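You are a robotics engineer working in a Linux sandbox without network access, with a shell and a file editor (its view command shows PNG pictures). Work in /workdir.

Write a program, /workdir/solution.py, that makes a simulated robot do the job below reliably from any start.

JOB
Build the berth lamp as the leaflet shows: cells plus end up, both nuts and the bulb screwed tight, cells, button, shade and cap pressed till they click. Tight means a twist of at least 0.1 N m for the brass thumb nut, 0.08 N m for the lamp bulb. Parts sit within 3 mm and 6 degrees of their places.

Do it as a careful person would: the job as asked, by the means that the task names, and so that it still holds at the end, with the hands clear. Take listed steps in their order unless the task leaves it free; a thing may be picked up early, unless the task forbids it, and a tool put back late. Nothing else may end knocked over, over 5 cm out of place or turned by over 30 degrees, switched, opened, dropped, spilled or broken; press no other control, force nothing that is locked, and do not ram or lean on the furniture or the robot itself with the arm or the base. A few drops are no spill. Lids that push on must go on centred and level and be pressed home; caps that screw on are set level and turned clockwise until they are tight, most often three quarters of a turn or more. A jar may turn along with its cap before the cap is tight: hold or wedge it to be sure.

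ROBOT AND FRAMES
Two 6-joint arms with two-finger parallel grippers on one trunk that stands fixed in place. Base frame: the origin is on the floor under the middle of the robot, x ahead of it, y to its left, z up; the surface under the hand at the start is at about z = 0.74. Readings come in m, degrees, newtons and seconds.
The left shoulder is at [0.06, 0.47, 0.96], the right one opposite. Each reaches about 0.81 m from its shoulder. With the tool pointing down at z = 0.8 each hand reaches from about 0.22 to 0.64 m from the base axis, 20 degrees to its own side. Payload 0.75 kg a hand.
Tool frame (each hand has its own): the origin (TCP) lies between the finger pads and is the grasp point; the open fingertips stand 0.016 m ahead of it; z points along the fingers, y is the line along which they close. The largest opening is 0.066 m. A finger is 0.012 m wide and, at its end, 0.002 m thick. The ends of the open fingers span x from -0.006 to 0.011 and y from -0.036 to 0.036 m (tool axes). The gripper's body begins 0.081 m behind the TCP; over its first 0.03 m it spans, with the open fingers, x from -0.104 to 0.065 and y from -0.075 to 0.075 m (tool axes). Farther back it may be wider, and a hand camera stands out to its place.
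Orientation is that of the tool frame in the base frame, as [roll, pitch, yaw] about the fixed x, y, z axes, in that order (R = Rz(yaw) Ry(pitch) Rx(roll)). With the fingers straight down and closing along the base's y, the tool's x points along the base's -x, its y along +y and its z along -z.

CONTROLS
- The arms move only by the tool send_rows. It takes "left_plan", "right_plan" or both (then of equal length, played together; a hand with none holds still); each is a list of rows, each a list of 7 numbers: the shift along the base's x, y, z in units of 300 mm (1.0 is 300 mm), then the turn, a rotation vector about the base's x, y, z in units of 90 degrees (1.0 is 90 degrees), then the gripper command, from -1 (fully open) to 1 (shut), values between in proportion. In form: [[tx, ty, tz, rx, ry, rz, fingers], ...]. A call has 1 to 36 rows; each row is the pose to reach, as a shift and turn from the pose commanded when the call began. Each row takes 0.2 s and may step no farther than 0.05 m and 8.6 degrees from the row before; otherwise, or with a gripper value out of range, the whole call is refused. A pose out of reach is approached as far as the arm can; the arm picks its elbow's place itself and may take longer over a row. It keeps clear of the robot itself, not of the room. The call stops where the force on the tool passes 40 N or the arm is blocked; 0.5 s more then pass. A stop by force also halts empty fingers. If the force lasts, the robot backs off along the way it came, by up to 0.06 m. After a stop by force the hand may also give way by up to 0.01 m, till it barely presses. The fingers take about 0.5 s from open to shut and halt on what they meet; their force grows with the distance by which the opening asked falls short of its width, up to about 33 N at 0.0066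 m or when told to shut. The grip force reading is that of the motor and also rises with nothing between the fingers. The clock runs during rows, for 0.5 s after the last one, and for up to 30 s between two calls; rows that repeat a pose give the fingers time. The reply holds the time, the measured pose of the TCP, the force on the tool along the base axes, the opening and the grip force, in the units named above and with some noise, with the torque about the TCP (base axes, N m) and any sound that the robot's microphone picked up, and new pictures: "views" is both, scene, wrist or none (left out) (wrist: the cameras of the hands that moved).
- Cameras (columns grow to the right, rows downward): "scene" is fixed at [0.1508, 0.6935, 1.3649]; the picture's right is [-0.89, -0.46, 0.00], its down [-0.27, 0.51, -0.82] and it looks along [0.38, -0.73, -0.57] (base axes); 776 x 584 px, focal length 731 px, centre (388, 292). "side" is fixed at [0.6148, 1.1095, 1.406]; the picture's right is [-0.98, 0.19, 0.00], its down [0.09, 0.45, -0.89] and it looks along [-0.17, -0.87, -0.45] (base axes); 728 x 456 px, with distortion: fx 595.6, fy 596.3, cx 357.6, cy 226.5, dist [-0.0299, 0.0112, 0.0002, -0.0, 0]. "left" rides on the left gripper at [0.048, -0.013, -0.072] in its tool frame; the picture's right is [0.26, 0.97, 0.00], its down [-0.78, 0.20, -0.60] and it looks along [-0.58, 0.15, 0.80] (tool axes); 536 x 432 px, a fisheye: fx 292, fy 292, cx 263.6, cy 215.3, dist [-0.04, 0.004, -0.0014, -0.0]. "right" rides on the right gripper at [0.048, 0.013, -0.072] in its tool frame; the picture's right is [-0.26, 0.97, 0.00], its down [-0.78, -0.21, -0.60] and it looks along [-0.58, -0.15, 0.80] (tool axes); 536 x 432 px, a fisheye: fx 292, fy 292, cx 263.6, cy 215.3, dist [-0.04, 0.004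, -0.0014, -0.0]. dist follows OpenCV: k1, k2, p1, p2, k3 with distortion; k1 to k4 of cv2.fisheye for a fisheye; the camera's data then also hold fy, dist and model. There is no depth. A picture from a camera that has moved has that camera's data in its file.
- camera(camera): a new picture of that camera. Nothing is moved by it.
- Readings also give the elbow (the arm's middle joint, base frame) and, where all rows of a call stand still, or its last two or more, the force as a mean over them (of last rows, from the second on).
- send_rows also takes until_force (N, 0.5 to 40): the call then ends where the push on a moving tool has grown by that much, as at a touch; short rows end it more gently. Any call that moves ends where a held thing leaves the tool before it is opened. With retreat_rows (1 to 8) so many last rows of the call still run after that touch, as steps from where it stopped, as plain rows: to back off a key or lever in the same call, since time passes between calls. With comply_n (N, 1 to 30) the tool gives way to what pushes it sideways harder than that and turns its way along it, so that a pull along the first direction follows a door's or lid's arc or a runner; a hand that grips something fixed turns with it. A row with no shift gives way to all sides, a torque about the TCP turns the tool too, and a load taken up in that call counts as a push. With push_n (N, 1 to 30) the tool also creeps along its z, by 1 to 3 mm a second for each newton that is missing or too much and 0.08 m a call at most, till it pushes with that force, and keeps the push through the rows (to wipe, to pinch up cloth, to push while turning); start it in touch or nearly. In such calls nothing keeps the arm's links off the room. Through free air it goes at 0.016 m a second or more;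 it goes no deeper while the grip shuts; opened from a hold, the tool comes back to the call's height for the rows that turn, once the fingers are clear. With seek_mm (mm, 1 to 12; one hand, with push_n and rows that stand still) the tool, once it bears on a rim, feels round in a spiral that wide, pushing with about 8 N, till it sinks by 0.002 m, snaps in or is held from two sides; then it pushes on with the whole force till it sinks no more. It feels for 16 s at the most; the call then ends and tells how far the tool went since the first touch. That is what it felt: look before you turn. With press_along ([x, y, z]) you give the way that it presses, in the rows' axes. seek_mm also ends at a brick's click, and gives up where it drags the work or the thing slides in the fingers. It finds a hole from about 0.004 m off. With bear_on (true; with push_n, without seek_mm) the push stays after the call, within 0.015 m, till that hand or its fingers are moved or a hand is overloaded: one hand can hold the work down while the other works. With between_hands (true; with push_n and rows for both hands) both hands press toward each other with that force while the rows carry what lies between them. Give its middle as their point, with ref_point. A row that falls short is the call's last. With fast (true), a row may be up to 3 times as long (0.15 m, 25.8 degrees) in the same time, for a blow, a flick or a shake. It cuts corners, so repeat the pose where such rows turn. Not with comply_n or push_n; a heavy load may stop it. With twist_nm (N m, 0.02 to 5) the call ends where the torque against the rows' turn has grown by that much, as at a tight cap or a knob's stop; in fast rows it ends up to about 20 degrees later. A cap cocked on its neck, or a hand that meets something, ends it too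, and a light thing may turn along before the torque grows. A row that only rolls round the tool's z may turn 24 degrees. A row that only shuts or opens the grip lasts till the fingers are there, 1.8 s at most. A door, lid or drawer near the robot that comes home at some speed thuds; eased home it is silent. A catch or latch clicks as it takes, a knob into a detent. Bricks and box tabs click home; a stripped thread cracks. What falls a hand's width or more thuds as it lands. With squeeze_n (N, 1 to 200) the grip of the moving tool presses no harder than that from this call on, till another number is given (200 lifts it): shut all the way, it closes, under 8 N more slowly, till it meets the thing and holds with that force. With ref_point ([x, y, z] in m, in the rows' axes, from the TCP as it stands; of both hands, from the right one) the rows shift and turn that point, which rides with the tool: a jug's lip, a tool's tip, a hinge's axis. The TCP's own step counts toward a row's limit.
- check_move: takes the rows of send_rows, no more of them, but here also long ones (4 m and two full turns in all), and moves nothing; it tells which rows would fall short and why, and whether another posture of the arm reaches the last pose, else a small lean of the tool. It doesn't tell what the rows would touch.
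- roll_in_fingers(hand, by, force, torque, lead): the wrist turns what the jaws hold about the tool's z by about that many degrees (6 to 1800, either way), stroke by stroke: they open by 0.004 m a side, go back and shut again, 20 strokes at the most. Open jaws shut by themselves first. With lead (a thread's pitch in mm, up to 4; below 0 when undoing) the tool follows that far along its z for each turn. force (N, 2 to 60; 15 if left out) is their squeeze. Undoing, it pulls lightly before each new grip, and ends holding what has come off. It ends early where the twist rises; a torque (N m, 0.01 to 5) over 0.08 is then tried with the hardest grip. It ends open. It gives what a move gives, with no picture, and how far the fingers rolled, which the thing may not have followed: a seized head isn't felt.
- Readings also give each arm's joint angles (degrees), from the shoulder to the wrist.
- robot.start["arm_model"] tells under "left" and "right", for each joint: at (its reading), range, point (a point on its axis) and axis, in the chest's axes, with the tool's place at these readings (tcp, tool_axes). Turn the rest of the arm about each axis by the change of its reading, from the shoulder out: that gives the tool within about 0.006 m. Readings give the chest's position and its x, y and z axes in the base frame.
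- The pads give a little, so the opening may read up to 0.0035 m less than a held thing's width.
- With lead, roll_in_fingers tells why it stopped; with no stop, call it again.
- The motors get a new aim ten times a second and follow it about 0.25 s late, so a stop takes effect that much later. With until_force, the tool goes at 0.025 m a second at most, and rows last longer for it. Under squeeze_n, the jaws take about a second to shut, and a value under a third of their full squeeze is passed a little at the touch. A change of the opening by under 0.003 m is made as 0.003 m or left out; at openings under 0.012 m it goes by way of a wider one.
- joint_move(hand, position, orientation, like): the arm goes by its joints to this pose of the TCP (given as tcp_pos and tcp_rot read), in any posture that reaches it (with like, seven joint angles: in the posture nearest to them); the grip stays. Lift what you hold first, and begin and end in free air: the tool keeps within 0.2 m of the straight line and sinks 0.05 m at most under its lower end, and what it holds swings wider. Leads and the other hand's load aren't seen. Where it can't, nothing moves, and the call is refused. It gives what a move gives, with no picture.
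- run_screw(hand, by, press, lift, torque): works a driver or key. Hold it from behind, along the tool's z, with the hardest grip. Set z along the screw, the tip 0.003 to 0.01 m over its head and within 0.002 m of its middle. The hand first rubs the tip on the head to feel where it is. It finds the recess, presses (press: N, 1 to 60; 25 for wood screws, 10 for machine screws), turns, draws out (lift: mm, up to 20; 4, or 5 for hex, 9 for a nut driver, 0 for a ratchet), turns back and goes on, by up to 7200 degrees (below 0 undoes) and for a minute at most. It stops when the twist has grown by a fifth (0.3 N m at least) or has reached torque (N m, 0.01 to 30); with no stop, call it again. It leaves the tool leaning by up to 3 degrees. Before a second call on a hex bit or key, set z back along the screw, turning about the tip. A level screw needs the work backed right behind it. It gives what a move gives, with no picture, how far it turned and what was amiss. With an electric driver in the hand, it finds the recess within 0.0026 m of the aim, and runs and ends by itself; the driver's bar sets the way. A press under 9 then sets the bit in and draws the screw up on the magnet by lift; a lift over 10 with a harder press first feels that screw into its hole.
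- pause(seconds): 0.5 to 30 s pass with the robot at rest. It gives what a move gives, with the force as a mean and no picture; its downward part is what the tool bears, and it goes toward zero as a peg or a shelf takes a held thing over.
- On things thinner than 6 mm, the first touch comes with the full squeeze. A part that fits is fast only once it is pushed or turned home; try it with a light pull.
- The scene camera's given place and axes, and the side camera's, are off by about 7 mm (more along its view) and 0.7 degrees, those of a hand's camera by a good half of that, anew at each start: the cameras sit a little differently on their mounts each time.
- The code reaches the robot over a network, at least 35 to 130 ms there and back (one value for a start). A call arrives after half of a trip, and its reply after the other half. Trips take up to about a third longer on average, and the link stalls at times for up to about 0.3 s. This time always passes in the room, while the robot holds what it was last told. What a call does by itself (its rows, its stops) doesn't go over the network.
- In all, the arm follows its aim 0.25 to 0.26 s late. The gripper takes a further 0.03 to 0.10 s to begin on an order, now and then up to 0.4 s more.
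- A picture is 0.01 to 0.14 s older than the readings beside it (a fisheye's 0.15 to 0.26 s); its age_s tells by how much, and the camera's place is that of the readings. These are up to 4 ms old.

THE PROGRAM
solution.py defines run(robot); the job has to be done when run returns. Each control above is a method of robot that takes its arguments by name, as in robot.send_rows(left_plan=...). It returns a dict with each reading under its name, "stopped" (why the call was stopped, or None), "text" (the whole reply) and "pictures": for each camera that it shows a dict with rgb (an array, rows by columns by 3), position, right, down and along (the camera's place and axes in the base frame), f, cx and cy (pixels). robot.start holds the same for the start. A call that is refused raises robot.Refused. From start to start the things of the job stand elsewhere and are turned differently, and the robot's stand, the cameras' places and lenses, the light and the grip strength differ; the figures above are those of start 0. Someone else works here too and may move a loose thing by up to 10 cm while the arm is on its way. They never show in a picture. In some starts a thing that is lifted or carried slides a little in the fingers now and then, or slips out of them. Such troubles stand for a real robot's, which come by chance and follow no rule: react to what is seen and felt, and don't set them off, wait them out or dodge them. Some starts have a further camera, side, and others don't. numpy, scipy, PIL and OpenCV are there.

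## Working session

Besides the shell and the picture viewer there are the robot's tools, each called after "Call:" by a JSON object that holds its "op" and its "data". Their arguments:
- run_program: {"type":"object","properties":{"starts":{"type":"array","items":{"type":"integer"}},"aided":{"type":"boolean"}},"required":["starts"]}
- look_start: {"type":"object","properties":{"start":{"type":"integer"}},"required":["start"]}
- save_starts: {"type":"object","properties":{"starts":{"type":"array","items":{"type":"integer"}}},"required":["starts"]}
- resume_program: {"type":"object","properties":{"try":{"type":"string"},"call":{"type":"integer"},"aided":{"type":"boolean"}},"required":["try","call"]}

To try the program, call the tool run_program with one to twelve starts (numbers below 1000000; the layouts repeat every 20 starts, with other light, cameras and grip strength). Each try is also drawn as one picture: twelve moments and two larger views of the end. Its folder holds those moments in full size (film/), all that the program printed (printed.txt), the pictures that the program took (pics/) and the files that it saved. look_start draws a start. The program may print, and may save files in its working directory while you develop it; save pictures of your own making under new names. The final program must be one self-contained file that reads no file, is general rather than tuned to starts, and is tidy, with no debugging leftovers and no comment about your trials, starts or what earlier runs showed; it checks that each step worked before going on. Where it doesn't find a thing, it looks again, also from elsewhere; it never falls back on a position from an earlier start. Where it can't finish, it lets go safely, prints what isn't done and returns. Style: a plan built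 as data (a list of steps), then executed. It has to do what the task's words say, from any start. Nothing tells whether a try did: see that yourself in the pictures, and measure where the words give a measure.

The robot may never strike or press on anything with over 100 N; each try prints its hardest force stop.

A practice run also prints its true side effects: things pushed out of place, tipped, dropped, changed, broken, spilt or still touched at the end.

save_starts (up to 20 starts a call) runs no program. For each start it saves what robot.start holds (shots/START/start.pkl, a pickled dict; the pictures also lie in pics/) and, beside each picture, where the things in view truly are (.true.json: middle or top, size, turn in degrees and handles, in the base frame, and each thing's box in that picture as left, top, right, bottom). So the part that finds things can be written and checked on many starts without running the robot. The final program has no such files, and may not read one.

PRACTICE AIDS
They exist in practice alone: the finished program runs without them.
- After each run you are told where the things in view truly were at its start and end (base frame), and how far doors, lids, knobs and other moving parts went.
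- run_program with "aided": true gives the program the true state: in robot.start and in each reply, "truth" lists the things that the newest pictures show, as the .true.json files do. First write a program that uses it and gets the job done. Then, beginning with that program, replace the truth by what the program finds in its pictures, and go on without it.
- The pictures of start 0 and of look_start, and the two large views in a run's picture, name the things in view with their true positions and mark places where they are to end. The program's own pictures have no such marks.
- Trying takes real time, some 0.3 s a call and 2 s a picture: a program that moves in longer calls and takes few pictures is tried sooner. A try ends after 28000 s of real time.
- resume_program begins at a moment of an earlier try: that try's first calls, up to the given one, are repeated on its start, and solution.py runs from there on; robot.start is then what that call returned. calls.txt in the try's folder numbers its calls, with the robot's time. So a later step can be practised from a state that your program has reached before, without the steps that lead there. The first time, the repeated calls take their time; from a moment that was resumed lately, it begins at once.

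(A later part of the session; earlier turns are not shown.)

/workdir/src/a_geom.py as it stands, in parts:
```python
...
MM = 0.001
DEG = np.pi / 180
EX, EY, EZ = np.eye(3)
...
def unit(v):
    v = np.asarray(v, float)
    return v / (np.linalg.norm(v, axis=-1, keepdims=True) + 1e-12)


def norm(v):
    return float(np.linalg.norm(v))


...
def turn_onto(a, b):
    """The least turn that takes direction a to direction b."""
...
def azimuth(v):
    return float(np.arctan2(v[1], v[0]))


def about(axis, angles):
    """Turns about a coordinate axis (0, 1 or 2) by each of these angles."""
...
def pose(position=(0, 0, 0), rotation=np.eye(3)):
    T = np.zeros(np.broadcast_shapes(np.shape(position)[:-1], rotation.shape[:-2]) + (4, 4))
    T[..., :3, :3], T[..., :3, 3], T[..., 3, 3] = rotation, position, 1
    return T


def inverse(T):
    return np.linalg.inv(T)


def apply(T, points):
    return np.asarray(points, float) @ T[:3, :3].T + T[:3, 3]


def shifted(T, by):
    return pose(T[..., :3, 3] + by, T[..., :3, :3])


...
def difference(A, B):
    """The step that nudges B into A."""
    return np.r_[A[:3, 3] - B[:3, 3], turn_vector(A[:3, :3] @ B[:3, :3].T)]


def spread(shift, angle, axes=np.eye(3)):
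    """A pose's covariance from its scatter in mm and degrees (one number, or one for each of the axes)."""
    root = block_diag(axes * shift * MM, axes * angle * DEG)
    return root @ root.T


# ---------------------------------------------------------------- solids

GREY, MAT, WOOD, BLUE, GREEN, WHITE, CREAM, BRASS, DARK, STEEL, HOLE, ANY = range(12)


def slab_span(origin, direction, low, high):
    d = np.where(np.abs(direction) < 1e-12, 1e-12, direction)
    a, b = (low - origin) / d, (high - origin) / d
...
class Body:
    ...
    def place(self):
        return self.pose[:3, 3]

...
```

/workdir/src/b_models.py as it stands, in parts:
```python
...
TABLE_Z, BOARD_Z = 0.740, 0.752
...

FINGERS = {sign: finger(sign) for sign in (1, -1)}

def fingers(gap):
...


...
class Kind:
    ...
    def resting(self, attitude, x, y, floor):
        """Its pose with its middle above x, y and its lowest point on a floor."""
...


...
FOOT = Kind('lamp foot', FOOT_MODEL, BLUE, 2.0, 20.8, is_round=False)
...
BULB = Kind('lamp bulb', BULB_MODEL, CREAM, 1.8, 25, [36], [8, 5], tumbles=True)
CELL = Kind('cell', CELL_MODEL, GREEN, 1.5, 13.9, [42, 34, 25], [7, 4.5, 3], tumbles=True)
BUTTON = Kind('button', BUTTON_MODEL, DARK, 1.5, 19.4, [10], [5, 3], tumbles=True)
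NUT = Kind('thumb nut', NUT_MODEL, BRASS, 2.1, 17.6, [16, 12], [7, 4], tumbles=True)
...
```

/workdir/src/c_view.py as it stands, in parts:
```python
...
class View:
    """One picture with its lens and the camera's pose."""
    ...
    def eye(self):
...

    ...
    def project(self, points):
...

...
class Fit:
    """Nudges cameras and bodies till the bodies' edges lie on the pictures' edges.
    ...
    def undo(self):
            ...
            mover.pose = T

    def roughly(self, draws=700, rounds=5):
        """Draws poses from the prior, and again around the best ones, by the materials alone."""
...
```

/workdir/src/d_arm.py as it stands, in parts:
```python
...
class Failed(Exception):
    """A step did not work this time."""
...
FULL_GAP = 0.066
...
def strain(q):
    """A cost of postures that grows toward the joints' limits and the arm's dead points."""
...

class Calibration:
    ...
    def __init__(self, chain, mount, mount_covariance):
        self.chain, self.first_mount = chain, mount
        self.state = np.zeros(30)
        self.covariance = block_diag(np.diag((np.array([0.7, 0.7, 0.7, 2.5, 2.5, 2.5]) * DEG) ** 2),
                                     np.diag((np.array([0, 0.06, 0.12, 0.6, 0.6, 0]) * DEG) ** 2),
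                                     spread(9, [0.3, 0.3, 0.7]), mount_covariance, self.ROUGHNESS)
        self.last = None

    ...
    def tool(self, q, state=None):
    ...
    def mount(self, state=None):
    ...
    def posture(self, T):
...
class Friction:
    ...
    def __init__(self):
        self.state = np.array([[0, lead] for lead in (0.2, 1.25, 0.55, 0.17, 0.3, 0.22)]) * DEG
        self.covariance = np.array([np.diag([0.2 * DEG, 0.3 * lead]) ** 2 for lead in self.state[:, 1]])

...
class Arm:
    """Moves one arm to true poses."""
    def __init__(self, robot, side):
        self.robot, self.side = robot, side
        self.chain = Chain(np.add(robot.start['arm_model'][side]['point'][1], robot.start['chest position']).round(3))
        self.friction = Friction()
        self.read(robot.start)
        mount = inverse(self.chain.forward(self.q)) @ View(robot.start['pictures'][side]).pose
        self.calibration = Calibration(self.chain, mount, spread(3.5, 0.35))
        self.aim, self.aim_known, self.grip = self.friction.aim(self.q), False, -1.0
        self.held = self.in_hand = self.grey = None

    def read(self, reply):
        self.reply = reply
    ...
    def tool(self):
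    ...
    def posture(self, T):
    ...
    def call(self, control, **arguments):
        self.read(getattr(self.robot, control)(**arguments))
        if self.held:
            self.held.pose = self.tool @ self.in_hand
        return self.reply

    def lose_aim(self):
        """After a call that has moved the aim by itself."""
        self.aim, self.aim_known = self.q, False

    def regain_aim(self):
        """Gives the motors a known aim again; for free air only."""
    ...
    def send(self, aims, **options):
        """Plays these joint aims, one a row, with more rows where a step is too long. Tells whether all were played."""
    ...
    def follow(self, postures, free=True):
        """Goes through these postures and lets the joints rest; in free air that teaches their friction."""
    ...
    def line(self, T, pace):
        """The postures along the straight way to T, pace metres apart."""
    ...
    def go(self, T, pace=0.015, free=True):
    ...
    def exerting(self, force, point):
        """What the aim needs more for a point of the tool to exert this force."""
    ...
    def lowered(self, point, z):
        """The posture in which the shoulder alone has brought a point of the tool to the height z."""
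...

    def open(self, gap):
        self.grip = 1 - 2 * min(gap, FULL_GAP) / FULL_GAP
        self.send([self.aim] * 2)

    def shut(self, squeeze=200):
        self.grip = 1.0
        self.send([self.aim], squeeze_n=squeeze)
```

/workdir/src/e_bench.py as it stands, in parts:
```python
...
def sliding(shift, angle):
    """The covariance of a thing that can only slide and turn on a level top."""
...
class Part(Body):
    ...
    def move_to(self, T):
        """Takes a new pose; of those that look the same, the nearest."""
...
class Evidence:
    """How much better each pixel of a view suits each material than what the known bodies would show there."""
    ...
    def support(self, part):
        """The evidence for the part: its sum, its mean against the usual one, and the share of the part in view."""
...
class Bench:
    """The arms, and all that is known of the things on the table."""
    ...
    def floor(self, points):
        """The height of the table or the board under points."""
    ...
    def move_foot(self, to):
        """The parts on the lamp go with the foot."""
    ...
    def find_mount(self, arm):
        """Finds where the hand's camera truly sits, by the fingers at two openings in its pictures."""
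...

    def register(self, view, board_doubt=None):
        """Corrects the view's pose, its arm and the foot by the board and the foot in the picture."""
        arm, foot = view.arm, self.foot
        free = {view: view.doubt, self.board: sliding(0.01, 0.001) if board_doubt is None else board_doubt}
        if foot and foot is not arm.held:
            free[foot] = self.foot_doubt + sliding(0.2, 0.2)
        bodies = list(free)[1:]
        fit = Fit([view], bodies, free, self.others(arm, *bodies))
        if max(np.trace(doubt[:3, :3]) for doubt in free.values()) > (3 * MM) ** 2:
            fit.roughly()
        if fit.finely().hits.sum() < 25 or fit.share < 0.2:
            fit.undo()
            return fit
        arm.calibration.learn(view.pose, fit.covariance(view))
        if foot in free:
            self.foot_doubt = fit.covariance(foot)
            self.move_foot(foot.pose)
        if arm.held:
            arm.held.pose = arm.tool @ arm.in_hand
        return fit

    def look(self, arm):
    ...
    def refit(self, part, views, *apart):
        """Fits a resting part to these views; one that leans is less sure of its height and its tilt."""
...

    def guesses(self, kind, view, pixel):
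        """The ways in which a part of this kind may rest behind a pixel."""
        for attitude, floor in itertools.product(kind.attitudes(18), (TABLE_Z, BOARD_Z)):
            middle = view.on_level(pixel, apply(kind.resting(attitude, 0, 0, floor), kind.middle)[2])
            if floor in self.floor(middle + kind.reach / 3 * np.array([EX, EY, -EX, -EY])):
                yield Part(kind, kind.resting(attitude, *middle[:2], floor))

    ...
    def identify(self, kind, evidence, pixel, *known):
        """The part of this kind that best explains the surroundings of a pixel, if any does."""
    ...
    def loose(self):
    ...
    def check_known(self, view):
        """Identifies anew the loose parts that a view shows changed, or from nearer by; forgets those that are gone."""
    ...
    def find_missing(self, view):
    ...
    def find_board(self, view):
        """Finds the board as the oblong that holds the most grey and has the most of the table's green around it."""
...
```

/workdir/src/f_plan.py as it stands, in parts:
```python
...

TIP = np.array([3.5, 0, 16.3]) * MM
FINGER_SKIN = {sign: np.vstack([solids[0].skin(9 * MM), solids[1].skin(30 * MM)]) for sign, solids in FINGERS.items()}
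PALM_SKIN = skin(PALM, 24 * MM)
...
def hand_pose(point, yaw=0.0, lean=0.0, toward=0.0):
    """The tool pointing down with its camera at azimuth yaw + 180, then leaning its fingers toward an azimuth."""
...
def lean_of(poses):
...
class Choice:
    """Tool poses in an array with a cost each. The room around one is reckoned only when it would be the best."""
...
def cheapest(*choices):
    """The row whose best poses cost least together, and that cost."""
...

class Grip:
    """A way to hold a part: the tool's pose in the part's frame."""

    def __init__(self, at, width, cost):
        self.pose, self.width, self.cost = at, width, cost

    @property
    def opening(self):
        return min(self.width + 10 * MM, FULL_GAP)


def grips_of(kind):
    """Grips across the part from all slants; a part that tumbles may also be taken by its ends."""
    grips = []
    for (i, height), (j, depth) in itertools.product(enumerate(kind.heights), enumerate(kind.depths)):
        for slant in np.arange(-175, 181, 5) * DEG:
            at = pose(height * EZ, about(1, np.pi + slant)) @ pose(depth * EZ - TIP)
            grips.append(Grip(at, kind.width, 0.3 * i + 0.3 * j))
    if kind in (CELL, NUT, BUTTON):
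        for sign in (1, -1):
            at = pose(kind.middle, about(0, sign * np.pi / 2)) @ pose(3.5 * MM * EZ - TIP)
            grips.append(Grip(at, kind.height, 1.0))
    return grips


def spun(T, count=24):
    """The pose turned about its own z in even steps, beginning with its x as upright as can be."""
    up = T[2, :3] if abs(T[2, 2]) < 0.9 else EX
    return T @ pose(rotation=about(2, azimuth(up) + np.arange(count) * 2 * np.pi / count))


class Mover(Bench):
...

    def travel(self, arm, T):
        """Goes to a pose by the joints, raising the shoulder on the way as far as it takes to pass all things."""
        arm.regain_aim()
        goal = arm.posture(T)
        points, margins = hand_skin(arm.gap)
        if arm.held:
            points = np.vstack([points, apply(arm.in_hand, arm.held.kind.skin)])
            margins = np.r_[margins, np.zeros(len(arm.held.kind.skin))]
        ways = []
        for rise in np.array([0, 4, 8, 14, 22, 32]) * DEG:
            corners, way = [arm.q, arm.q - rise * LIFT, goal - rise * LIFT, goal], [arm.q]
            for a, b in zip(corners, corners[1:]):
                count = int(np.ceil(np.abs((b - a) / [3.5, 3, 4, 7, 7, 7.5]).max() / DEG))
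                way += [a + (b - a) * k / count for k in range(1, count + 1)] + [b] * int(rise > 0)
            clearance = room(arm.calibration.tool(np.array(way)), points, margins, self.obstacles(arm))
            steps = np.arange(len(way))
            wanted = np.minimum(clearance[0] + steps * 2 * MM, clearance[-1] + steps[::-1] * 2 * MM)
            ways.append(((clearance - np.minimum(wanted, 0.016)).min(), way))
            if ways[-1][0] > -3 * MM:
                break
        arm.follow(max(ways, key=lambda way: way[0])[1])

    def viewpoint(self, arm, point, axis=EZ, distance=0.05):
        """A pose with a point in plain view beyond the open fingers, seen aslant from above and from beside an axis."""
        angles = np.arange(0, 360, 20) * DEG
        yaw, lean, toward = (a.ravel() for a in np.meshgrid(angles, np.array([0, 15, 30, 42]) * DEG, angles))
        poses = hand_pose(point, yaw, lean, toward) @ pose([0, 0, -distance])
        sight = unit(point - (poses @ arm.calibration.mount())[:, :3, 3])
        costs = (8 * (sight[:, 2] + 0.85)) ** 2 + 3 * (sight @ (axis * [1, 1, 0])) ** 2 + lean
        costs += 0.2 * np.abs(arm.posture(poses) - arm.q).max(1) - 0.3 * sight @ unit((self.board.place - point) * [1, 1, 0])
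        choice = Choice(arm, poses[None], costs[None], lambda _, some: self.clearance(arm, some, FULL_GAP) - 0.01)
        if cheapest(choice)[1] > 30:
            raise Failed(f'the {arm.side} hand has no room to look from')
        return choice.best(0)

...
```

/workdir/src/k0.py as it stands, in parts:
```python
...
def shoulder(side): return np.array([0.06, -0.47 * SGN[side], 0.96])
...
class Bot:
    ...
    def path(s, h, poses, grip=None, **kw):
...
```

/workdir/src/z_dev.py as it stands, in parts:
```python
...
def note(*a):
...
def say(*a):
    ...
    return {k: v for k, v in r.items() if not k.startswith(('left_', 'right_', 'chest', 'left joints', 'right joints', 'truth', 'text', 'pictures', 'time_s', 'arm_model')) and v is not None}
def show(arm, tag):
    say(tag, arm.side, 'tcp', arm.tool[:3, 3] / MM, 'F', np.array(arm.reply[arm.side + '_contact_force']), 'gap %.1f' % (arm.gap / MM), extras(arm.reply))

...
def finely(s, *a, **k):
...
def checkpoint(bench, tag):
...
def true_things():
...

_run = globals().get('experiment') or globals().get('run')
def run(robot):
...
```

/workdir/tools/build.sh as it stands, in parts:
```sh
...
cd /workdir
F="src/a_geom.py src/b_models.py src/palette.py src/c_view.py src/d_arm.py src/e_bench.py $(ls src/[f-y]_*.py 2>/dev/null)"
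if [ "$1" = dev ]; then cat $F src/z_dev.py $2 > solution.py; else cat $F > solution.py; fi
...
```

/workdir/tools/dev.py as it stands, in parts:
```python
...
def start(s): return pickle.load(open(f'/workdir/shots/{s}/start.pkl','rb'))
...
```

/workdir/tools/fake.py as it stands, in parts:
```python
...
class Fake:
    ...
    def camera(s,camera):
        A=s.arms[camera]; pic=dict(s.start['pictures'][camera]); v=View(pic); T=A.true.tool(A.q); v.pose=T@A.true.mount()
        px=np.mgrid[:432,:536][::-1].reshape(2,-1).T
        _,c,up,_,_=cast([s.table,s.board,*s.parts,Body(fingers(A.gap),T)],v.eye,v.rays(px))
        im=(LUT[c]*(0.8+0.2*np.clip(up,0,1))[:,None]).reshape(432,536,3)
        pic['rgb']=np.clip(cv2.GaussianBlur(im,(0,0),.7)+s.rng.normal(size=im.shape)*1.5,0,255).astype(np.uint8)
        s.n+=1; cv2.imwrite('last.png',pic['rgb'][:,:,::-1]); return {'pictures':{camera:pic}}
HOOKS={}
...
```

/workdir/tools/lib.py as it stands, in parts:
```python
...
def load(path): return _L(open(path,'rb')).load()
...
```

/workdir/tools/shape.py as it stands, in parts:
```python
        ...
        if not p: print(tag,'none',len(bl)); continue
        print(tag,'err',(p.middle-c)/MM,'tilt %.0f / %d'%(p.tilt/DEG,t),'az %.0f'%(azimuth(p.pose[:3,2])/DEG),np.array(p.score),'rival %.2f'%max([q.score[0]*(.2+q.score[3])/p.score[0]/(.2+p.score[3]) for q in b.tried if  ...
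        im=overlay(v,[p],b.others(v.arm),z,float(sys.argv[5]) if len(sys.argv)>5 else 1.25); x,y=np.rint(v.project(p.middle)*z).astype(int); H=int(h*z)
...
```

View /workdir/start0/pics/000_scene.png

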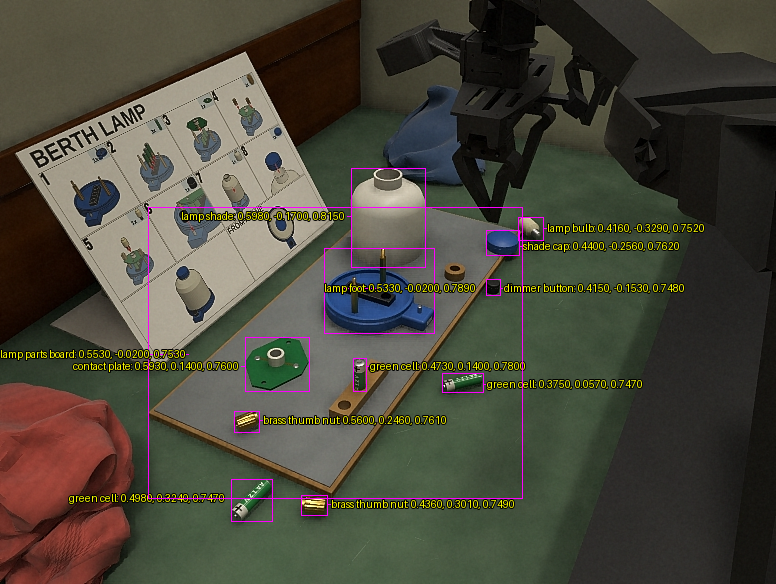

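```bash
cd /workdir && cat tools/lib.py tools/fits.py; python - <<'E'
import json
t=json.load(open('shots/0/pics/000_scene.true.json')) if __import__('os').path.exists('shots/0/pics/000_scene.true.json') else None
print(json.dumps(t)[:2500])
E
ls shots/0 shots/0/pics
```

```text
import sys, os, pickle, json, glob
sys.path.insert(0,'/workdir/tools')
import numpy as np, cv2
from mont import mont
from dev import dots, bgr, start, truth
_F=['a_geom','b_models','palette','c_view','d_arm','e_bench']+[os.path.basename(f)[:-3] for f in sorted(glob.glob('/workdir/src/[f-y]_*.py'))]
exec(''.join(open('/workdir/src/%s.py'%f).read() for f in _F))
np.set_printoptions(precision=2,suppress=True,linewidth=200)
U=np.repeat([MM,DEG],3)
class _L(pickle.Unpickler):
    def persistent_load(s, name): return None if name == 'REC' else globals()[name]
def load(path): return _L(open(path,'rb')).load()
def picture(f):
    p=json.load(open(f[:-4]+'.json')); p['rgb']=cv2.imread(f)[:,:,::-1]; return p
def pics_of(run):
    """call number -> picture file, for camera calls"""
    L=pickle.load(open(run+'/log.pkl','rb'))
    files=sorted(f for f in glob.glob(run+'/pics/*.png') if not os.path.basename(f).startswith('000'))
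    cams=[e for e in L if e['call']=='camera']
    return {e['n']:f for e,f in zip(cams,files)}
def overlay(view,bodies,others=(),z=1.5,gain=1.25):
    im=cv2.resize(np.clip(view.rgb[:,:,::-1]*gain,0,255).astype(np.uint8),None,fx=z,fy=z,interpolation=cv2.INTER_CUBIC)
    o=Outline(view,bodies,others,5.0)
    if len(o.owner):
        px=view.project(o.points()); off,tr=o.search(px,2); good=(tr>.25)&(abs(off)<1)
        dots(im,px[good],(0,255,0),z,0.9); dots(im,px[~good],(0,0,255),z,0.9)
    return im
class Replay:
    def __init__(s,run):
        s.L={e['n']:e for e in pickle.load(open(run+'/log.pkl','rb'))}; s.P=pics_of(run); s.n=0
        s.start=start(int(run.split('start')[-1])%20) if os.path.exists('/workdir/shots/%s/start.pkl'%run.split('start')[-1]) else None
    def camera(s,camera): return {'pictures':{camera:picture(s.P[s.n])}}
# fits.py run cols zoom n1 n2 ... [box=x,y,w,h] : overlays of the last fit made after these calls
exec(open('/workdir/tools/lib.py').read())
run=sys.argv[1]; F=load(run+'/fits.pkl'); P=pics_of(run); ims=[];lab=[]
z=float(sys.argv[3]); box=[a for a in sys.argv[4:] if a.startswith('box=')]
for n in [a for a in sys.argv[4:] if not a.startswith('box=')]:
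    raw=n.endswith('r'); n=int(n.rstrip('r'))
    fs=[f for f in F if f['n']==n]; v=View(picture(P[n]),fs[-1]['grey'] if fs else None)
    if raw or not fs: im=cv2.resize(np.clip(v.rgb[:,:,::-1]*1.25,0,255).astype(np.uint8),None,fx=z,fy=z,interpolation=cv2.INTER_CUBIC); f={'share':0}
    else:
        f=fs[-1]; v.pose=f['pose']; v.riders=[Body(*b) for b in f['riders']]
        im=overlay(v,[Body(*b) for b in f['bodies']],[Body(*b) for b in f['others']],z)
    if box: x,y,w,h=[int(int(a)*z) for a in box[0][4:].split(',')]; im=im[y:y+h,x:x+w]
    ims.append(im); lab.append('%d share %.2f'%(n,f['share']))
mont(ims,int(sys.argv[2]),1.0,'out/m.png',lab)
{"time_s": 0.0, "things": [{"name": "contact plate", "centre": [0.593, 0.14, 0.76], "size": [0.096, 0.076, 0.017], "yaw": -78.0, "tilt": 0, "foot_top_z": [0.752, 0.769], "box": [245, 337, 309, 391]}, {"name": "green cell", "centre": [0.498, 0.324, 0.747], "size": [0.014, 0.014, 0.05], "yaw": -95.0, "tilt": 90, "foot_top_z": [0.74, 0.754], "box": [231, 479, 272, 521]}, {"name": "green cell", "centre": [0.473, 0.14, 0.78], "size": [0.014, 0.014, 0.05], "yaw": -90.0, "tilt": 0, "foot_top_z": [0.755, 0.805], "box": [353, 358, 366, 391]}, {"name": "green cell", "centre": [0.375, 0.057, 0.747], "size": [0.014, 0.014, 0.05], "yaw": 47.0, "tilt": 90, "foot_top_z": [0.74, 0.754], "box": [442, 373, 483, 392]}, {"name": "brass thumb nut", "centre": [0.436, 0.301, 0.749], "size": [0.018, 0.018, 0.024], "yaw": 21.0, "tilt": 90, "foot_top_z": [0.74, 0.758], "box": [301, 495, 327, 515]}, {"name": "brass thumb nut", "centre": [0.56, 0.246, 0.761], "size": [0.018, 0.018, 0.024], "yaw": -124.0, "tilt": 90, "foot_top_z": [0.752, 0.77], "box": [234, 411, 259, 432]}, {"name": "lamp bulb", "centre": [0.416, -0.329, 0.752], "size": [0.025, 0.025, 0.055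], "yaw": 140.0, "tilt": 90, "foot_top_z": [0.74, 0.765], "box": [518, 217, 543, 240]}, {"name": "dimmer button", "centre": [0.415, -0.153, 0.748], "size": [0.02, 0.02, 0.016], "yaw": 69.0, "tilt": 0, "foot_top_z": [0.74, 0.756], "box": [486, 279, 500, 295]}, {"name": "lamp shade", "centre": [0.598, -0.17, 0.815], "size": [0.112, 0.112, 0.126], "yaw": -90.0, "tilt": 0, "foot_top_z": [0.752, 0.878], "box": [351, 168, 425, 267]}, {"name": "shade cap", "centre": [0.44, -0.256, 0.762], "size": [0.05, 0.05, 0.021], "yaw": 103.0, "tilt": 0, "foot_top_z": [0.752, 0.773], "box": [486, 230, 519, 255]}, {"name": "lamp foot", "centre": [0.533, -0.02, 0.789], "size": [0.124, 0.154, 0.073], "yaw": -90.0, "tilt": 0, "foot_top_z": [0.752, 0.825], "box": [324, 248, 434, 333]}, {"name": "lamp parts board", "centre": [0.553, -0.02, 0.753], "size": [0.6, 0.25, 0.026], "yaw": -90.0, "tilt": 0, "foot_top_z": [0.74, 0.766], "box": [148, 207, 522, 498]}]}
shots/0:
pics
start.pkl

shots/0/pics:
000_left.json
000_left.png
000_left.true.json
000_right.json
000_right.png
000_right.true.json
000_scene.json
000_scene.png
000_scene.true.json
000_side.json
000_side.png
000_side.true.json
```

```bash
cd /workdir && mkdir -p old && mv src/k0.py src/c_view0.py src/b_models0.py old/ && grep -l "k0\|c_view0\|b_models0" tools/*.py | tr '\n' ' '; cat tools/dev.py | head -30; python - <<'E'
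import pickle,glob
for r in sorted(glob.glob('runs/*'))[:40]:
    print(r,end=' ')
E
grep -h "lift\|over\|down\|open\|shut" runs/00[5-9]*/printed.txt | head -24 | cut -c1-200
```

```text
tools/an1.py tools/an10.py tools/an2.py tools/an3.py tools/an4.py tools/an5.py tools/an6.py tools/an8.py tools/an9.py import sys, pickle, json, os
sys.path.insert(0,'/workdir/tools')
import numpy as np, cv2
from mont import mont
np.set_printoptions(precision=3,suppress=True,linewidth=200)
def load_log(run):
    L=pickle.load(open(run+'/log.pkl','rb'))
    for e in L:
        for p in e['pictures'].values(): p['rgb']=cv2.imdecode(p['rgb'],1)[:,:,::-1]
    return L
def bgr(v): return np.ascontiguousarray(v.rgb[:,:,::-1]).astype(np.uint8)
def dots(im,uv,col,z=1,r=1):
    for u in uv:
        if np.isfinite(u).all() and abs(u).max()<5000: cv2.circle(im,(int(((u[0]+.5)*z-.5)*16),int(((u[1]+.5)*z-.5)*16)),int(r*16),col,-1,cv2.LINE_AA,4)
def start(s): return pickle.load(open(f'/workdir/shots/{s}/start.pkl','rb'))
def truth(s):
    T={}
    for c in ['scene','left','right','side']:
        f=f'/workdir/shots/{s}/pics/000_{c}.true.json'
        if os.path.exists(f):
            for t in json.load(open(f))['things']:
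                if 'yaw' in t: T[(t['name'],tuple(t['centre']))]=t
    return list(T.values())
runs/002_start11 runs/003_start1 runs/004_start1 runs/005_start0 runs/005_start9 runs/006_start0 runs/006_start1 runs/006_start2 runs/006_start3 runs/007_start0 runs/007_start1 runs/008_start0 runs/008_start1 runs/008_start2 runs/009_start11 runs/009_start2 runs/009_start23 runs/009_start24 runs/009_start25 runs/009_start26 runs/009_start33 runs/009_start8 runs/010_start11 runs/010_start2 runs/010_start23 runs/010_start24 runs/010_start25 runs/010_start8 [35 40s] shut left tcp [535.61 -17.1  788.02] F [-0.7  0.6 10.7] gap 20.8 {}
[37 41s] lift 1 left tcp [527.51  -9.91 788.04] F [-18.9  20.   14.9] gap 20.8 {}
[38 43s] lift 2 left tcp [527.4   -9.84 788.09] F [ 3.2 -8.6  8.1] gap 20.8 {}
[39 45s] lift 3 left tcp [526.42  -8.46 788.22] F [ 1.7 -5.6  4.6] gap 20.8 {}
[40 46s] lift 4 left tcp [525.07  -4.69 788.99] F [-0.3  0.1 -2.2] gap 20.8 {}
[41 48s] lift 5 left tcp [522.26  -3.8  789.7 ] F [-6.   7.3 -1.7] gap 20.8 {}
[42 50s] lift 6 left tcp [523.66  -1.4  790.66] F [ 3.  -6.3 -6.2] gap 20.8 {}
[46 56s] over left tcp [311.43 -50.5  798.19] F [-2.3  6.8 -3.3] gap 20.8 {}
[49 58s] down left tcp [320.97 -67.65 775.78] F [ 2.  -5.1  4.2] gap 20.8 {}
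[50 59s] open left tcp [320.34 -66.7  775.95] F [-0.3 -2.   2.5] gap 30.5 {}
[16 20s] shut left tcp [543.05  29.75 789.38] F [ 5.1 -6.6  0.2] gap 20.7 {}
[18 22s] lift 1 left tcp [541.22  30.97 789.23] F [ 1.3 -3.3 -3.3] gap 20.7 {}
[19 23s] lift 2 left tcp [539.31  33.42 790.06] F [ 5.9 -8.8 -4.8] gap 20.7 {}
[20 25s] lift 3 left tcp [538.55  34.42 790.58] F [  7.9 -11.9  -6.8] gap 20.7 {}
[21 27s] lift 4 left tcp [537.98  36.24 791.53] F [  7.5  -8.5 -10.9] gap 20.7 {}
[22 28s] lift 5 left tcp [536.37  37.02 792.41] F [ 12.6 -17.2 -12.5] gap 20.7 {}
[23 30s] lift 6 left tcp [535.67  37.89 793.12] F [ 12.1 -15.9 -13.4] gap 20.7 {}
    arm.go(shifted(goal, 0.045 * EZ) @ inverse(arm.in_hand), 0.015); show(arm, 'over'); look('over'); robot.camera(camera='side')
```

```bash
cd /workdir && python - <<'E'
import re
def sub(f,a,b,n=1):
    s=open(f).read(); assert a in s,(f,a); open(f,'w').write(s.replace(a,b,n))
sub('src/a_geom.py','''    return root @ root.T

''','''    return root @ root.T


def hinged(covariance, lever):
    """The covariance of a pose whose origin lies by lever from the point that this covariance is for."""
    carry = np.eye(6)
    carry[:3, 3:] = np.cross(np.eye(3), lever).T
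    return carry @ covariance @ carry.T

''')
sub('src/d_arm.py','spread(9, [0.3, 0.3, 0.7])','spread([15, 15, 8], [0.3, 0.3, 1.2])')
sub('src/d_arm.py','(0.2, 1.25, 0.55, 0.17, 0.3, 0.22)','(0.16, 1.17, 0.43, 0.16, 0.25, 0.2)')
sub('src/d_arm.py','''        self.held = self.in_hand = self.grey = None
''','''        self.held = self.in_hand = self.grey = None
        self.outward, self.parked, self.held_gap = np.sign(self.chain.shoulder[1]), False, 0.0
''')
sub('src/d_arm.py','''        if self.held:
            self.held.pose = self.tool @ self.in_hand
        return self.reply
''','''        if self.held:
            self.held.pose = self.tool @ self.in_hand
            if self.gap < 0.6 * self.held_gap:
                lost, self.held = self.held, None
                lost.seen_from = np.inf
                self.lose_aim()
                raise Failed(f'the {lost.kind.name} slipped out of the fingers')
        return self.reply
''')
sub('src/d_arm.py','''    def open(self, gap):
        self.grip = 1 - 2 * min(gap, FULL_GAP) / FULL_GAP
        self.send([self.aim] * 2)

    def shut(self, squeeze=200):
        self.grip = 1.0
        self.send([self.aim], squeeze_n=squeeze)
''','''    def land(self, T, point, slack, tilt, height=5 * MM):
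        """Comes down from above to a pose, as exactly as slack (mm) at a point of the tool and tilt (degrees) ask."""
        self.go(shifted(T, height * EZ), 0.008)
        self.take_aim(T, point, slack, tilt, height)
        self.follow([self.lowered(point, apply(T, point)[2])], free=False)

    def open(self, gap):
        grip, self.held = 1 - 2 * min(gap, FULL_GAP) / FULL_GAP, None
        if grip != self.grip:
            self.grip = grip
            self.send([self.aim] * 2)

    def shut(self, squeeze=200):
        self.grip = 1.0
        self.send([self.aim], squeeze_n=squeeze)

    def hold(self, part):
        self.held, self.in_hand, self.held_gap = part, inverse(self.tool) @ part.pose, self.gap
''')
sub('src/e_bench.py','''    def register(self, view, board_doubt=None):''','''    def register(self, view):''')
sub('src/e_bench.py','''sliding(0.01, 0.001) if board_doubt is None else board_doubt}''','''sliding(0.01, 0.001)}''')
sub('src/e_bench.py','''    def guesses(self''','''    def confirm(self, part, view):
        """Fits a resting part anew, if the view shows it about where it was."""
        twin = Part(part.kind, part.pose)
        edges = self.refit(twin, [view], part).share
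        mean = Evidence(view, self.others(view.arm, part)).support(twin)[1]
        if edges > 0.3 and mean > 0.4:
            part.move_to(twin.pose)
        return edges > 0.3 and mean > 0.4

    def fit_load(self, view, shift, angle):
        """Finds how the part sits in the fingers, between which it may have slid (mm) and swung (degrees)."""
        arm, part = view.arm, view.arm.held
        tool, riders, view.riders = arm.tool, view.riders, view.riders[:1]
        doubt = spread([shift, 0.5, shift], [1.5, angle, 1.5], tool[:3, :3])
        fit = Fit([view], [part], {part: hinged(doubt, part.place - apply(tool, TIP))}, self.others(arm), spacing=3.0)
        (fit.roughly() if shift > 1.5 else fit).finely((5, 3, 2, 2))
        if fit.share < 0.3:
            fit.undo()
        arm.in_hand, view.riders = inverse(tool) @ part.pose, riders
        return fit

    def guesses(self''')
s=open('src/f_plan.py').read()
s=s.replace('TIP = np.array([3.5, 0, 16.3]) * MM\n','')
sub('src/b_models.py','''FINGERS = {sign''','''TIP = np.array([3.5, 0, 16.3]) * MM
FINGERS = {sign''')
a=s.index('class Grip:'); b=s.index('def spun(')
s=s[:a]+'''class Grip:
    """A way to hold a part: the tool's pose in the part's frame."""

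    def __init__(self, at, width, cost):
        self.pose, self.width, self.cost = at, width, cost
        self.opening = min(width + 10 * MM, FULL_GAP)


def grips_of(kind, most_slant=175):
    """Grips across a part, at slants to its axis up to the given one; a small part may also be taken by its ends."""
    grips = []
    for (i, height), (j, depth) in itertools.product(enumerate(kind.heights), enumerate(kind.depths)):
        for slant in np.arange(-most_slant, most_slant + 1, 5) * DEG:
            middle = TIP if slant else TIP - 2 * MM * EX
            at = pose(height * EZ, about(1, np.pi + slant)) @ pose(depth * EZ - middle)
            grips.append(Grip(at, kind.width, 0.3 * i + 0.3 * j))
    if kind in (CELL, NUT, BUTTON) and most_slant >= 90:
        for sign in (1, -1):
            at = pose(kind.middle, about(0, sign * np.pi / 2)) @ pose(3.5 * MM * EZ - TIP)
            grips.append(Grip(at, kind.height, 1.0))
    return grips


'''+s[b:]
a=s.index('    def travel(')
s=s[:a]+'''    def park(self, arm):
        if not arm.parked:
            self.move(arm, hand_pose([0.28, 0.42 * arm.outward, 1.0]))
            arm.parked = True

    def travel(self, arm, T):
        """Goes to a pose, with the other arm out of the way."""
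        self.park(next(other for other in self.arms if other is not arm))
        arm.parked = False
        self.move(arm, T)

    def move(self, arm, T):
'''+s[s.index('        """Goes to a pose by the joints'):]
a=s.index('    def viewpoint(')
s=s[:a]+'''    def viewpoint(self, arm, point, spot, along=None, lowest=0.0):
        """A pose that has a point at a spot of the tool's frame, seen aslant from above and, if given, along a line."""
        angles = np.arange(0, 360, 20) * DEG
        yaw, lean, toward = (a.ravel() for a in np.meshgrid(angles, np.array([0, 15, 30, 42]) * DEG, angles))
        poses = hand_pose(point, yaw, lean, toward) @ pose(-np.asarray(spot, float))
        sight = unit(point - (poses @ arm.calibration.mount())[:, :3, 3])
        costs = (8 * (sight[:, 2] + 0.85)) ** 2 + lean + np.where(poses[:, 2, 3] < lowest, np.inf, 0)
        costs += 0.2 * np.abs(arm.posture(poses) - arm.q).max(1) - 0.3 * sight @ unit((self.board.place - point) * [1, 1, 0])
        if along is not None:
            costs += 6 * (sight @ np.cross(EZ, along)) ** 2
        choice = Choice(arm, poses[None], costs[None], lambda _, some: self.clearance(arm, some, FULL_GAP) - 0.01)
        if cheapest(choice)[1] > 30:
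            raise Failed(f'the {arm.side} hand has no room to look from')
        return choice.best(0)

    def plan_move(self, arm, part, grips, goals, costs=0.0):
        """The best grip to take a part to one of these poses: its cost, the grip, and the tool's pose to take it."""
        holds = np.array([grip.pose for grip in grips])[:, None]
        spins = spun(part.pose)
        takes = spins @ holds
        clearance = lambda row, poses: self.clearance(arm, poses, grips[row].opening, part, rise=0.03)
        take_costs = np.array([[grip.cost] for grip in grips]) + lean_of(takes) ** 2 + (takes[..., 2, 1] / 0.25) ** 2
        if part.kind.is_round:
            puts = goals @ holds
        else:
            puts = goals @ (inverse(part.pose) @ takes).reshape(-1, 1, 4, 4)
            takes, take_costs, grips = takes.reshape(-1, 1, 4, 4), take_costs.reshape(-1, 1), np.repeat(grips, len(spins))
        take = Choice(arm, takes, take_costs, clearance)
        put = Choice(arm, puts, costs + lean_of(puts) ** 2 + (puts[..., 2, 1] / 0.25) ** 2, clearance)
        row, cost = cheapest(take, put)
        return cost, grips[row], take.best(row)

    def plan_put(self, arm, goals, costs=0.0):
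        """The best of these poses for the part in hand, and its cost."""
        puts = (goals @ inverse(arm.in_hand))[None]
        put = Choice(arm, puts, costs + lean_of(puts) ** 2 + (puts[..., 2, 1] / 0.25) ** 2,
                     lambda _, poses: self.clearance(arm, poses, arm.gap + 10 * MM, rise=0.03))
        return cheapest(put)[1], put.best(0) @ arm.in_hand
'''
open('src/f_plan.py','w').write(s)
E
cat > src/g_skills.py <<'E'


# ---------------------------------------------------------------- handling loose parts

LAMP_PLACE = np.array([0.325, 0.01, TABLE_Z])
SPOTS = np.array([(x, y * side, TABLE_Z) for x in (0.28, 0.32, 0.36) for y in np.arange(0.15, 0.37, 0.035)
                  for side in (1, -1)])
SURVEY = [(-0.08, 0.18), (-0.08, -0.18), (-0.17, 0.05), (-0.17, -0.05), (-0.1, 0.33), (-0.1, -0.33), (0.08, 0.25),
          (0.08, -0.25), (-0.25, 0.22), (-0.25, -0.22), (0.06, 0.04), (0.06, -0.04), (-0.25, 0.42), (-0.25, -0.42)]


class Handler(Mover):
    """Finds loose parts, takes them and sets them down."""

    def arm_for(self, point):
        return self.arms[int(point[1] < 0)]

    def get_ready(self):
        for arm in self.arms:
            self.park(arm)
            self.find_mount(arm)
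        view = View(self.robot.camera(camera='scene')['pictures']['scene'])
        view.doubt = spread(7, 0.7)
        self.find_board(view)
        if not self.board:
            raise Failed('the parts board was not found')
        for target in SURVEY[:4]:
            self.survey(self.board.place + [*target, 0])

    def survey(self, point):
        """Looks over the table around a point."""
        arm = self.arm_for(point)
        arm.open(FULL_GAP)
        self.travel(arm, self.viewpoint(arm, point, (-0.17, 0, 0.15), lowest=0.92))
        self.take_stock(self.look(arm))

    def take_stock(self, view):
        self.check_known(view)
        self.find_missing(view)

    def find(self, kind):
        """A loose part of this kind, looked at closely."""
        targets = [self.board.place + [*target, 0] for target in SURVEY]
        while True:
            parts = [part for part in self.loose() if part.kind is kind]
            if parts:
                part = min(parts, key=lambda part: (part.tilt > 0.3, norm(part.place - LAMP_PLACE)))
                if self.inspect(part):
                    return part
                targets.insert(0, part.place)
            if not targets:
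                raise Failed(f'no {kind.name} was found')
            self.survey(targets.pop(0))

    def inspect(self, part):
        """Looks closely at a part, a small one that lies along its axis. Tells whether it is there."""
        arm, kind = self.arm_for(part.middle), part.kind
        along = None if np.sin(part.tilt) < 0.7 else part.pose[:3, 2]
        if along is not None and kind in (CELL, BULB):
            along = np.cross(EZ, along)
        arm.open(FULL_GAP)
        self.travel(arm, self.viewpoint(arm, part.middle, (0, 0, 0.05 + kind.reach), along))
        view = self.look(arm)
        if kind is FOOT:
            return True
        found = self.identify(kind, Evidence(view, self.others(arm, part)), view.project(part.middle), part)
        if found:
            part.move_to(found.pose)
            part.seen_from = found.seen_from
        else:
            self.parts.remove(part)
        self.take_stock(view)
        return part in self.parts

    def best_move(self, part, grips, goals, costs=0.0):
        """The cost, the grip, the tool's pose and the arm for taking a part to one of these poses."""
        arms = [arm for arm in self.arms if part.middle[1] * arm.outward > -0.12]
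        return min(((*self.plan_move(arm, part, grips, goals, costs), arm) for arm in arms), key=lambda move: move[0])

    def pick(self, arm, part, grip, take):
        """Takes a part, and lifts it a little."""
        hold = inverse(part.pose) @ take
        top = apply(part.pose, part.kind.skin)[:, 2].max()
        height = max(top - apply(take, TIP)[2] + 0.012, 0.025)
        self.travel(arm, shifted(take, height * EZ))
        arm.open(grip.opening)
        if not self.confirm(part, self.look(arm)):
            raise Failed(f'the {part.kind.name} is no longer where it was')
        arm.go(shifted(part.pose @ hold, height * EZ))
        arm.land(part.pose @ hold, TIP, 1.0, 2.0)
        arm.shut()
        show(arm, 'shut on ' + part.kind.name); note('   off', difference(arm.tool, part.pose @ hold) / U)
        if not -4 * MM < arm.gap - grip.width < 2.5 * MM:
            arm.open(grip.opening)
            raise Failed(f'the fingers missed the {part.kind.name}')
        arm.hold(part)
        arm.in_hand[1, 3] -= apply(arm.in_hand, part.kind.middle)[1]
        arm.go(shifted(arm.tool, 0.03 * EZ), 0.006, free=False)
        self.check_load(arm, 2, 6)

    def check_load(self, arm, shift=1.0, angle=2.0):
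        """Looks how the part sits in the fingers."""
        view = self.look(arm)
        if self.fit_load(view, shift, angle).share < 0.45 and self.fit_load(view, 5, 20).share < 0.3:
            note('   LOAD NOT SEEN')

    def withdraw(self, arm, opening):
        arm.open(opening)
        arm.go(arm.tool @ pose(-0.012 * EZ), 0.006, free=False)
        arm.go(shifted(arm.tool, 0.025 * EZ), free=False)

    def free_spots(self, part):
        """The nearest places on the table with room around them, and a cost for each."""
        others = [other for other in self.parts if other is not part]
        gaps = np.min([np.linalg.norm((SPOTS - other.middle)[:, :2], axis=1) - other.kind.reach for other in others], 0)
        costs = 4 * np.linalg.norm(SPOTS - part.middle, axis=1) + 4 * np.abs(np.abs(SPOTS[:, 1]) - 0.22)
        costs += (np.minimum(gaps - part.kind.reach - 0.04, 0) / 0.015) ** 2
        best = np.argsort(costs)[:4]
        return SPOTS[best], costs[best]

    def resting_places(self, part):
        """Poses on the table that bring a part nearer to standing within easy reach, and a cost for each."""
        kind, goals, costs = part.kind, [], []
        for spot, cost in zip(*self.free_spots(part)):
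            inward = self.arm_for(spot).chain.shoulder - spot
            goals += list(spun(kind.resting(np.eye(3), *spot), 12))
            costs += [cost] * 12
            for way in (np.arange(-2, 3) * 40 * DEG if kind.tumbles and part.tilt > 1 else []):
                goals += list(spun(kind.resting(about(2, azimuth(inward) + way) @ about(1, np.pi / 2), *spot), 4))
                costs += [cost + 6 + 2 * abs(way)] * 4
        return np.array(goals), np.array(costs)

    def stage(self, part):
        """Stands a part on a free place within easy reach, or lays it so that the next grip can."""
        goals, costs = self.resting_places(part)
        cost, grip, take, arm = self.best_move(part, grips_of(part.kind, 175 if part.kind.tumbles else 45), goals, costs)
        say('stage', part.kind.name, part.middle / MM, 'tilt %.0f' % (part.tilt / DEG), arm.side, 'cost %.1f' % cost, 'lean %.0f' % (lean_of(take) / DEG))
        if cost > 60:
            raise Failed(f'there is no room to take the {part.kind.name}')
        self.pick(arm, part, grip, take)
        self.set_down(arm)

    def set_down(self, arm):
        part = arm.held
        cost, goal = self.plan_put(arm, *self.resting_places(part))
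        self.travel(arm, shifted(goal, 0.02 * EZ) @ inverse(arm.in_hand))
        self.check_load(arm)
        arm.land(shifted(goal, -2 * MM * EZ) @ inverse(arm.in_hand), arm.in_hand[:3, 3], 3.0, 1.5, 7 * MM)
        note('   down', cost, difference(part.pose, goal) / U)
        part.pose, part.seen_from = shifted(goal, (part.place - goal[:3, 3]) * [1, 1, 0]), np.inf
        self.withdraw(arm, arm.gap + 14 * MM)

    def in_the_way(self, part):
        """Whether a part lies near the foot's way to the lamp's place."""
        way = np.linspace(self.foot.place, LAMP_PLACE - 0.04 * EX, 20)
        return np.linalg.norm((way - part.middle)[:, :2], axis=1).min() < 0.08 + part.kind.reach

    def fetch_foot(self):
        """Draws the heavy foot by its cell holder to where both hands reach it from straight above."""
        foot = self.find(FOOT)
        for _ in range(12):
            part = next((part for part in self.loose() if part.kind.tumbles and self.in_the_way(part)), None)
            if part and self.inspect(part) and self.in_the_way(part):
                self.stage(part)

        def grasp(at):
            lean = np.interp(at[0, 3], [LAMP_PLACE[0], 0.5], [12 * DEG, 42 * DEG])
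            return at @ hand_pose(22.6 * MM * EZ, 0, lean) @ pose(-TIP)

        arm = min(self.arms, key=lambda arm: strain(arm.posture(grasp(foot.pose))))
        self.travel(arm, shifted(grasp(foot.pose), 0.065 * EZ))
        arm.open(0.031)
        for height in (0.03, 0.012):
            self.look(arm)
            arm.go(shifted(grasp(foot.pose), height * EZ))
        arm.land(grasp(foot.pose), TIP, 1.5, 2.0)
        arm.shut()
        show(arm, 'shut on foot')
        if abs(arm.gap - FOOT.width) > 3 * MM:
            arm.open(0.031)
            raise Failed('the fingers missed the lamp foot')
        pull = 3.0
        for _ in range(25):
            here = apply(arm.tool, TIP) - 22.6 * MM * EZ
            way = (LAMP_PLACE - here) * [1, 1, 0]
            self.move_foot(pose(here))
            if norm(way) < 0.008 or arm.gap < FOOT.width / 2:
                break
            step = unit(way) * min(norm(way), 0.02)
            there = np.r_[(here + step)[:2], self.floor(here + step + 0.03 * EX)]
            more = arm.exerting(pull * unit(way) + 2 * EZ, TIP)
            aims = [aim + more for aim in arm.aims(arm.line(grasp(pose(there)), 0.005))[0]]
            arm.send(aims + aims[-1:])
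            gained = (apply(arm.tool, TIP) - here) @ unit(way)
            pull = np.clip(pull + (norm(step) - gained) / (4 * MM), 0, 18)
            show(arm, 'drag %.1f' % pull)
        arm.follow([arm.q], free=False)
        self.move_foot(pose(np.r_[here[:2], self.floor(here)]))
        self.foot_doubt = sliding(5, 5)
        self.withdraw(arm, 0.031)
        arm.go(shifted(arm.tool, 0.04 * EZ))
        self.look(arm)
        if norm((foot.place - LAMP_PLACE)[:2]) > 0.02:
            raise Failed('the lamp foot did not come along')
E
cat > exp/e8.py <<'E'

def truth_of(name):
    return [(np.array(t['centre']) * 1000, t['yaw'], t['tilt']) for t in true_things() if name in t['name']]
def experiment(robot):
    b = Handler(robot); b.get_ready()
    say('known', [(p.kind.name[-5:], (p.middle / MM).round().astype(int).tolist(), round(p.tilt / DEG)) for p in b.parts]); checkpoint(b, 'ready')
    b.fetch_foot(); say('foot', b.foot.place / MM, truth_of('foot')); checkpoint(b, 'foot')
    for kind in (CELL, BULB, NUT, BUTTON):
        try:
            parts = [p for p in b.loose() if p.kind is kind and p.tilt > 1]
            if parts and b.inspect(parts[0]):
                b.stage(parts[0]); ok = b.inspect(parts[0]); say('staged', ok, parts[0].middle / MM, round(parts[0].tilt / DEG), truth_of(kind.name[-4:]))
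        except Failed as e: say('FAILED', e)
        checkpoint(b, kind.name)
E
python - <<'E'
s=open('/workdir/src/z_dev.py').read()
s=s.replace('''_run = globals()''','''_fit_load = Bench.fit_load
def fit_load(s, view, *a):
    before = view.arm.in_hand; f = _fit_load(s, view, *a)
    note('   load share %.2f' % f.share, f.hits, 'moved', difference(view.arm.in_hand, before) / U); return f
Bench.fit_load = fit_load
_confirm = Bench.confirm
def confirm(s, part, view):
    before = part.pose; ok = _confirm(s, part, view); note('   confirm', ok, difference(part.pose, before) / U); return ok
Bench.confirm = confirm
_take_aim = Arm.take_aim
def take_aim(s, T, point, *a, **k):
    n = REC.n; ok = _take_aim(s, T, point, *a, **k)
    note('   aim', ok, 'tries', REC.n - n, difference(s.calibration.tool(s.lowered(point, apply(T, point)[2])) @ pose(point), T @ pose(point)) / U); return ok
Arm.take_aim = take_aim


_run = globals()''')
s=s.replace("def show(arm, tag):\n    say(","def show(arm, tag):\n    note(")
open('/workdir/src/z_dev.py','w').write(s)
s=open('/workdir/tools/fake.py').read()
s=s.replace('''        A=s.arms[camera]; pic''','''        if camera=='scene': return {'pictures':{camera:s.start['pictures'][camera]}}
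        A=s.arms[camera]; pic''')
open('/workdir/tools/fake.py','w').write(s)
E
cat > tools/fake_hooks.py <<'E'
def _release(s,A,p):
    if p.seat is not None: return
    if p.kind is FOOT:
        p.pose=pose([*p.place[:2],s.floor(p.place)],about(2,azimuth(p.pose[:3,0]))); return
    R=p.pose[:3,:3]; t=p.tilt; z=R[:,2]
    goal=EZ if t<.6 else -EZ if t>2.5 else unit(z*[1,1,0])
    if norm((p.middle-s.foot.place)[:2])<.09: p.seat=1; return
    p.pose=p.kind.resting(turn_onto(z,goal)@R,*p.middle[:2],s.floor(p.middle))
def _contact(s,A):
    if A.part is s.foot:
        T=A.true.tool(A.q); A.hold=inverse(T)@pose(apply(T,TIP)-22.6*MM*EZ)
HOOKS.update(release=_release,contact=_contact)
E
export OPENBLAS_NUM_THREADS=1; tools/build.sh dev exp/e8.py && (python tools/fake.py 0 & python tools/fake.py 3 > out/f3.txt; wait; cat out/f3.txt)
```

```text
[24 41s] known [(' foot', [556, -24, 788], 0), ('plate', [601, 137, 760], 0), ('cell', [481, 136, 780], 0), ('cell', [505, 320, 747], 90), ('b nut', [443, 297, 749], 90), ('b nut', [567, 243, 761], 90), ('e cap', [448, -260, 762], 0), (' bulb', [424, -333, 752], 90), ('utton', [423, -157, 749], 90), ('shade', [607, -174, 815], 0), ('cell', [383, 53, 747], 90)]
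[29 55s] stage cell [382.66  53.15 746.69] tilt 90 left cost 4.2 lean 30
[75 132s] foot [328.42  12.93 740.  ] [(array([533., -20., 789.]), -90.0, 0)]
[79 144s] stage cell [505.35 320.4  746.73] tilt 90 left cost 3.5 lean 35
[101 186s] staged True [359.99 290.16 765.1 ] 0 [(array([498., 324., 747.]), -95.0, 90), (array([473., 140., 780.]), -90.0, 0), (array([375.,  57., 747.]), 47.0, 90)]
[105 196s] stage lamp bulb [ 424.33 -332.66  752.23] tilt 90 right cost 9.4 lean 33
[126 231s] staged True [ 360.05 -220.78  766.49] 0 [(array([ 416., -329.,  752.]), 140.0, 90)]
[129 240s] stage thumb nut [443.35 297.34 748.66] tilt 90 left cost 4.2 lean 35
[151 275s] staged True [279.41 185.99 752.03] 0 [(array([436., 301., 749.]), 21.0, 90), (array([560., 246., 761.]), -124.0, 90)]
[154 287s] stage button [ 423.1  -156.66  748.05] tilt 180 right cost 9.8 lean 45
[176 327s] staged True [ 279.53 -221.06  749.54] 90 [(array([ 415., -153.,  748.]), 69.0, 0)]
fake time 327, pictures 36, real 33
[24 42s] known [(' foot', [554, -14, 788], 0), ('plate', [597, 146, 760], 0), (' bulb', [580, -290, 764], 90), ('cell', [405, 22, 747], 90), ('cell', [492, 315, 747], 90), ('cell', [479, 143, 777], 0), ('utton', [527, -364, 749], 90), ('b nut', [443, 272, 761], 90), ('e cap', [473, -327, 750], 0), ('shade', [644, -180, 815], 1), ('b nut', [627, 266, 761], 90)]
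[29 56s] stage cell [405.37  21.24 746.68] tilt 90 left cost 8.3 lean 0
[74 130s] foot [326.04  11.63 740.  ] [(array([533., -20., 789.]), -90.0, 0)]
[78 143s] stage cell [358.26 151.41 746.67] tilt 90 left cost 7.3 lean 0
[99 169s] staged True [359.6  185.01 746.68] 90 [(array([489., 310., 747.]), 8.0, 90), (array([473., 140., 780.]), -90.0, 0), (array([400.,  17., 747.]), -93.0, 90)]
[103 180s] stage lamp bulb [ 581.84 -293.35  764.27] tilt 90 right cost 2.7 lean 40
[125 224s] staged True [ 359.64 -220.18  766.39] 0 [(array([ 574., -299.,  764.]), -58.0, 90)]
[128 232s] stage thumb nut [442.6  271.74 760.67] tilt 90 left cost 3.3 lean 45
[149 267s] staged True [360.04 290.32 752.04] 0 [(array([439., 267., 761.]), -37.0, 90), (array([617., 255., 761.]), 55.0, 90)]
[152 275s] stage button [ 528.7  -368.59  747.96] tilt 0 right cost 1.4 lean 5
[173 305s] staged True [ 359.27 -325.01  747.96] 0 [(array([ 520., -374.,  748.]), 57.0, 0)]
fake time 305, pictures 36, real 33
```

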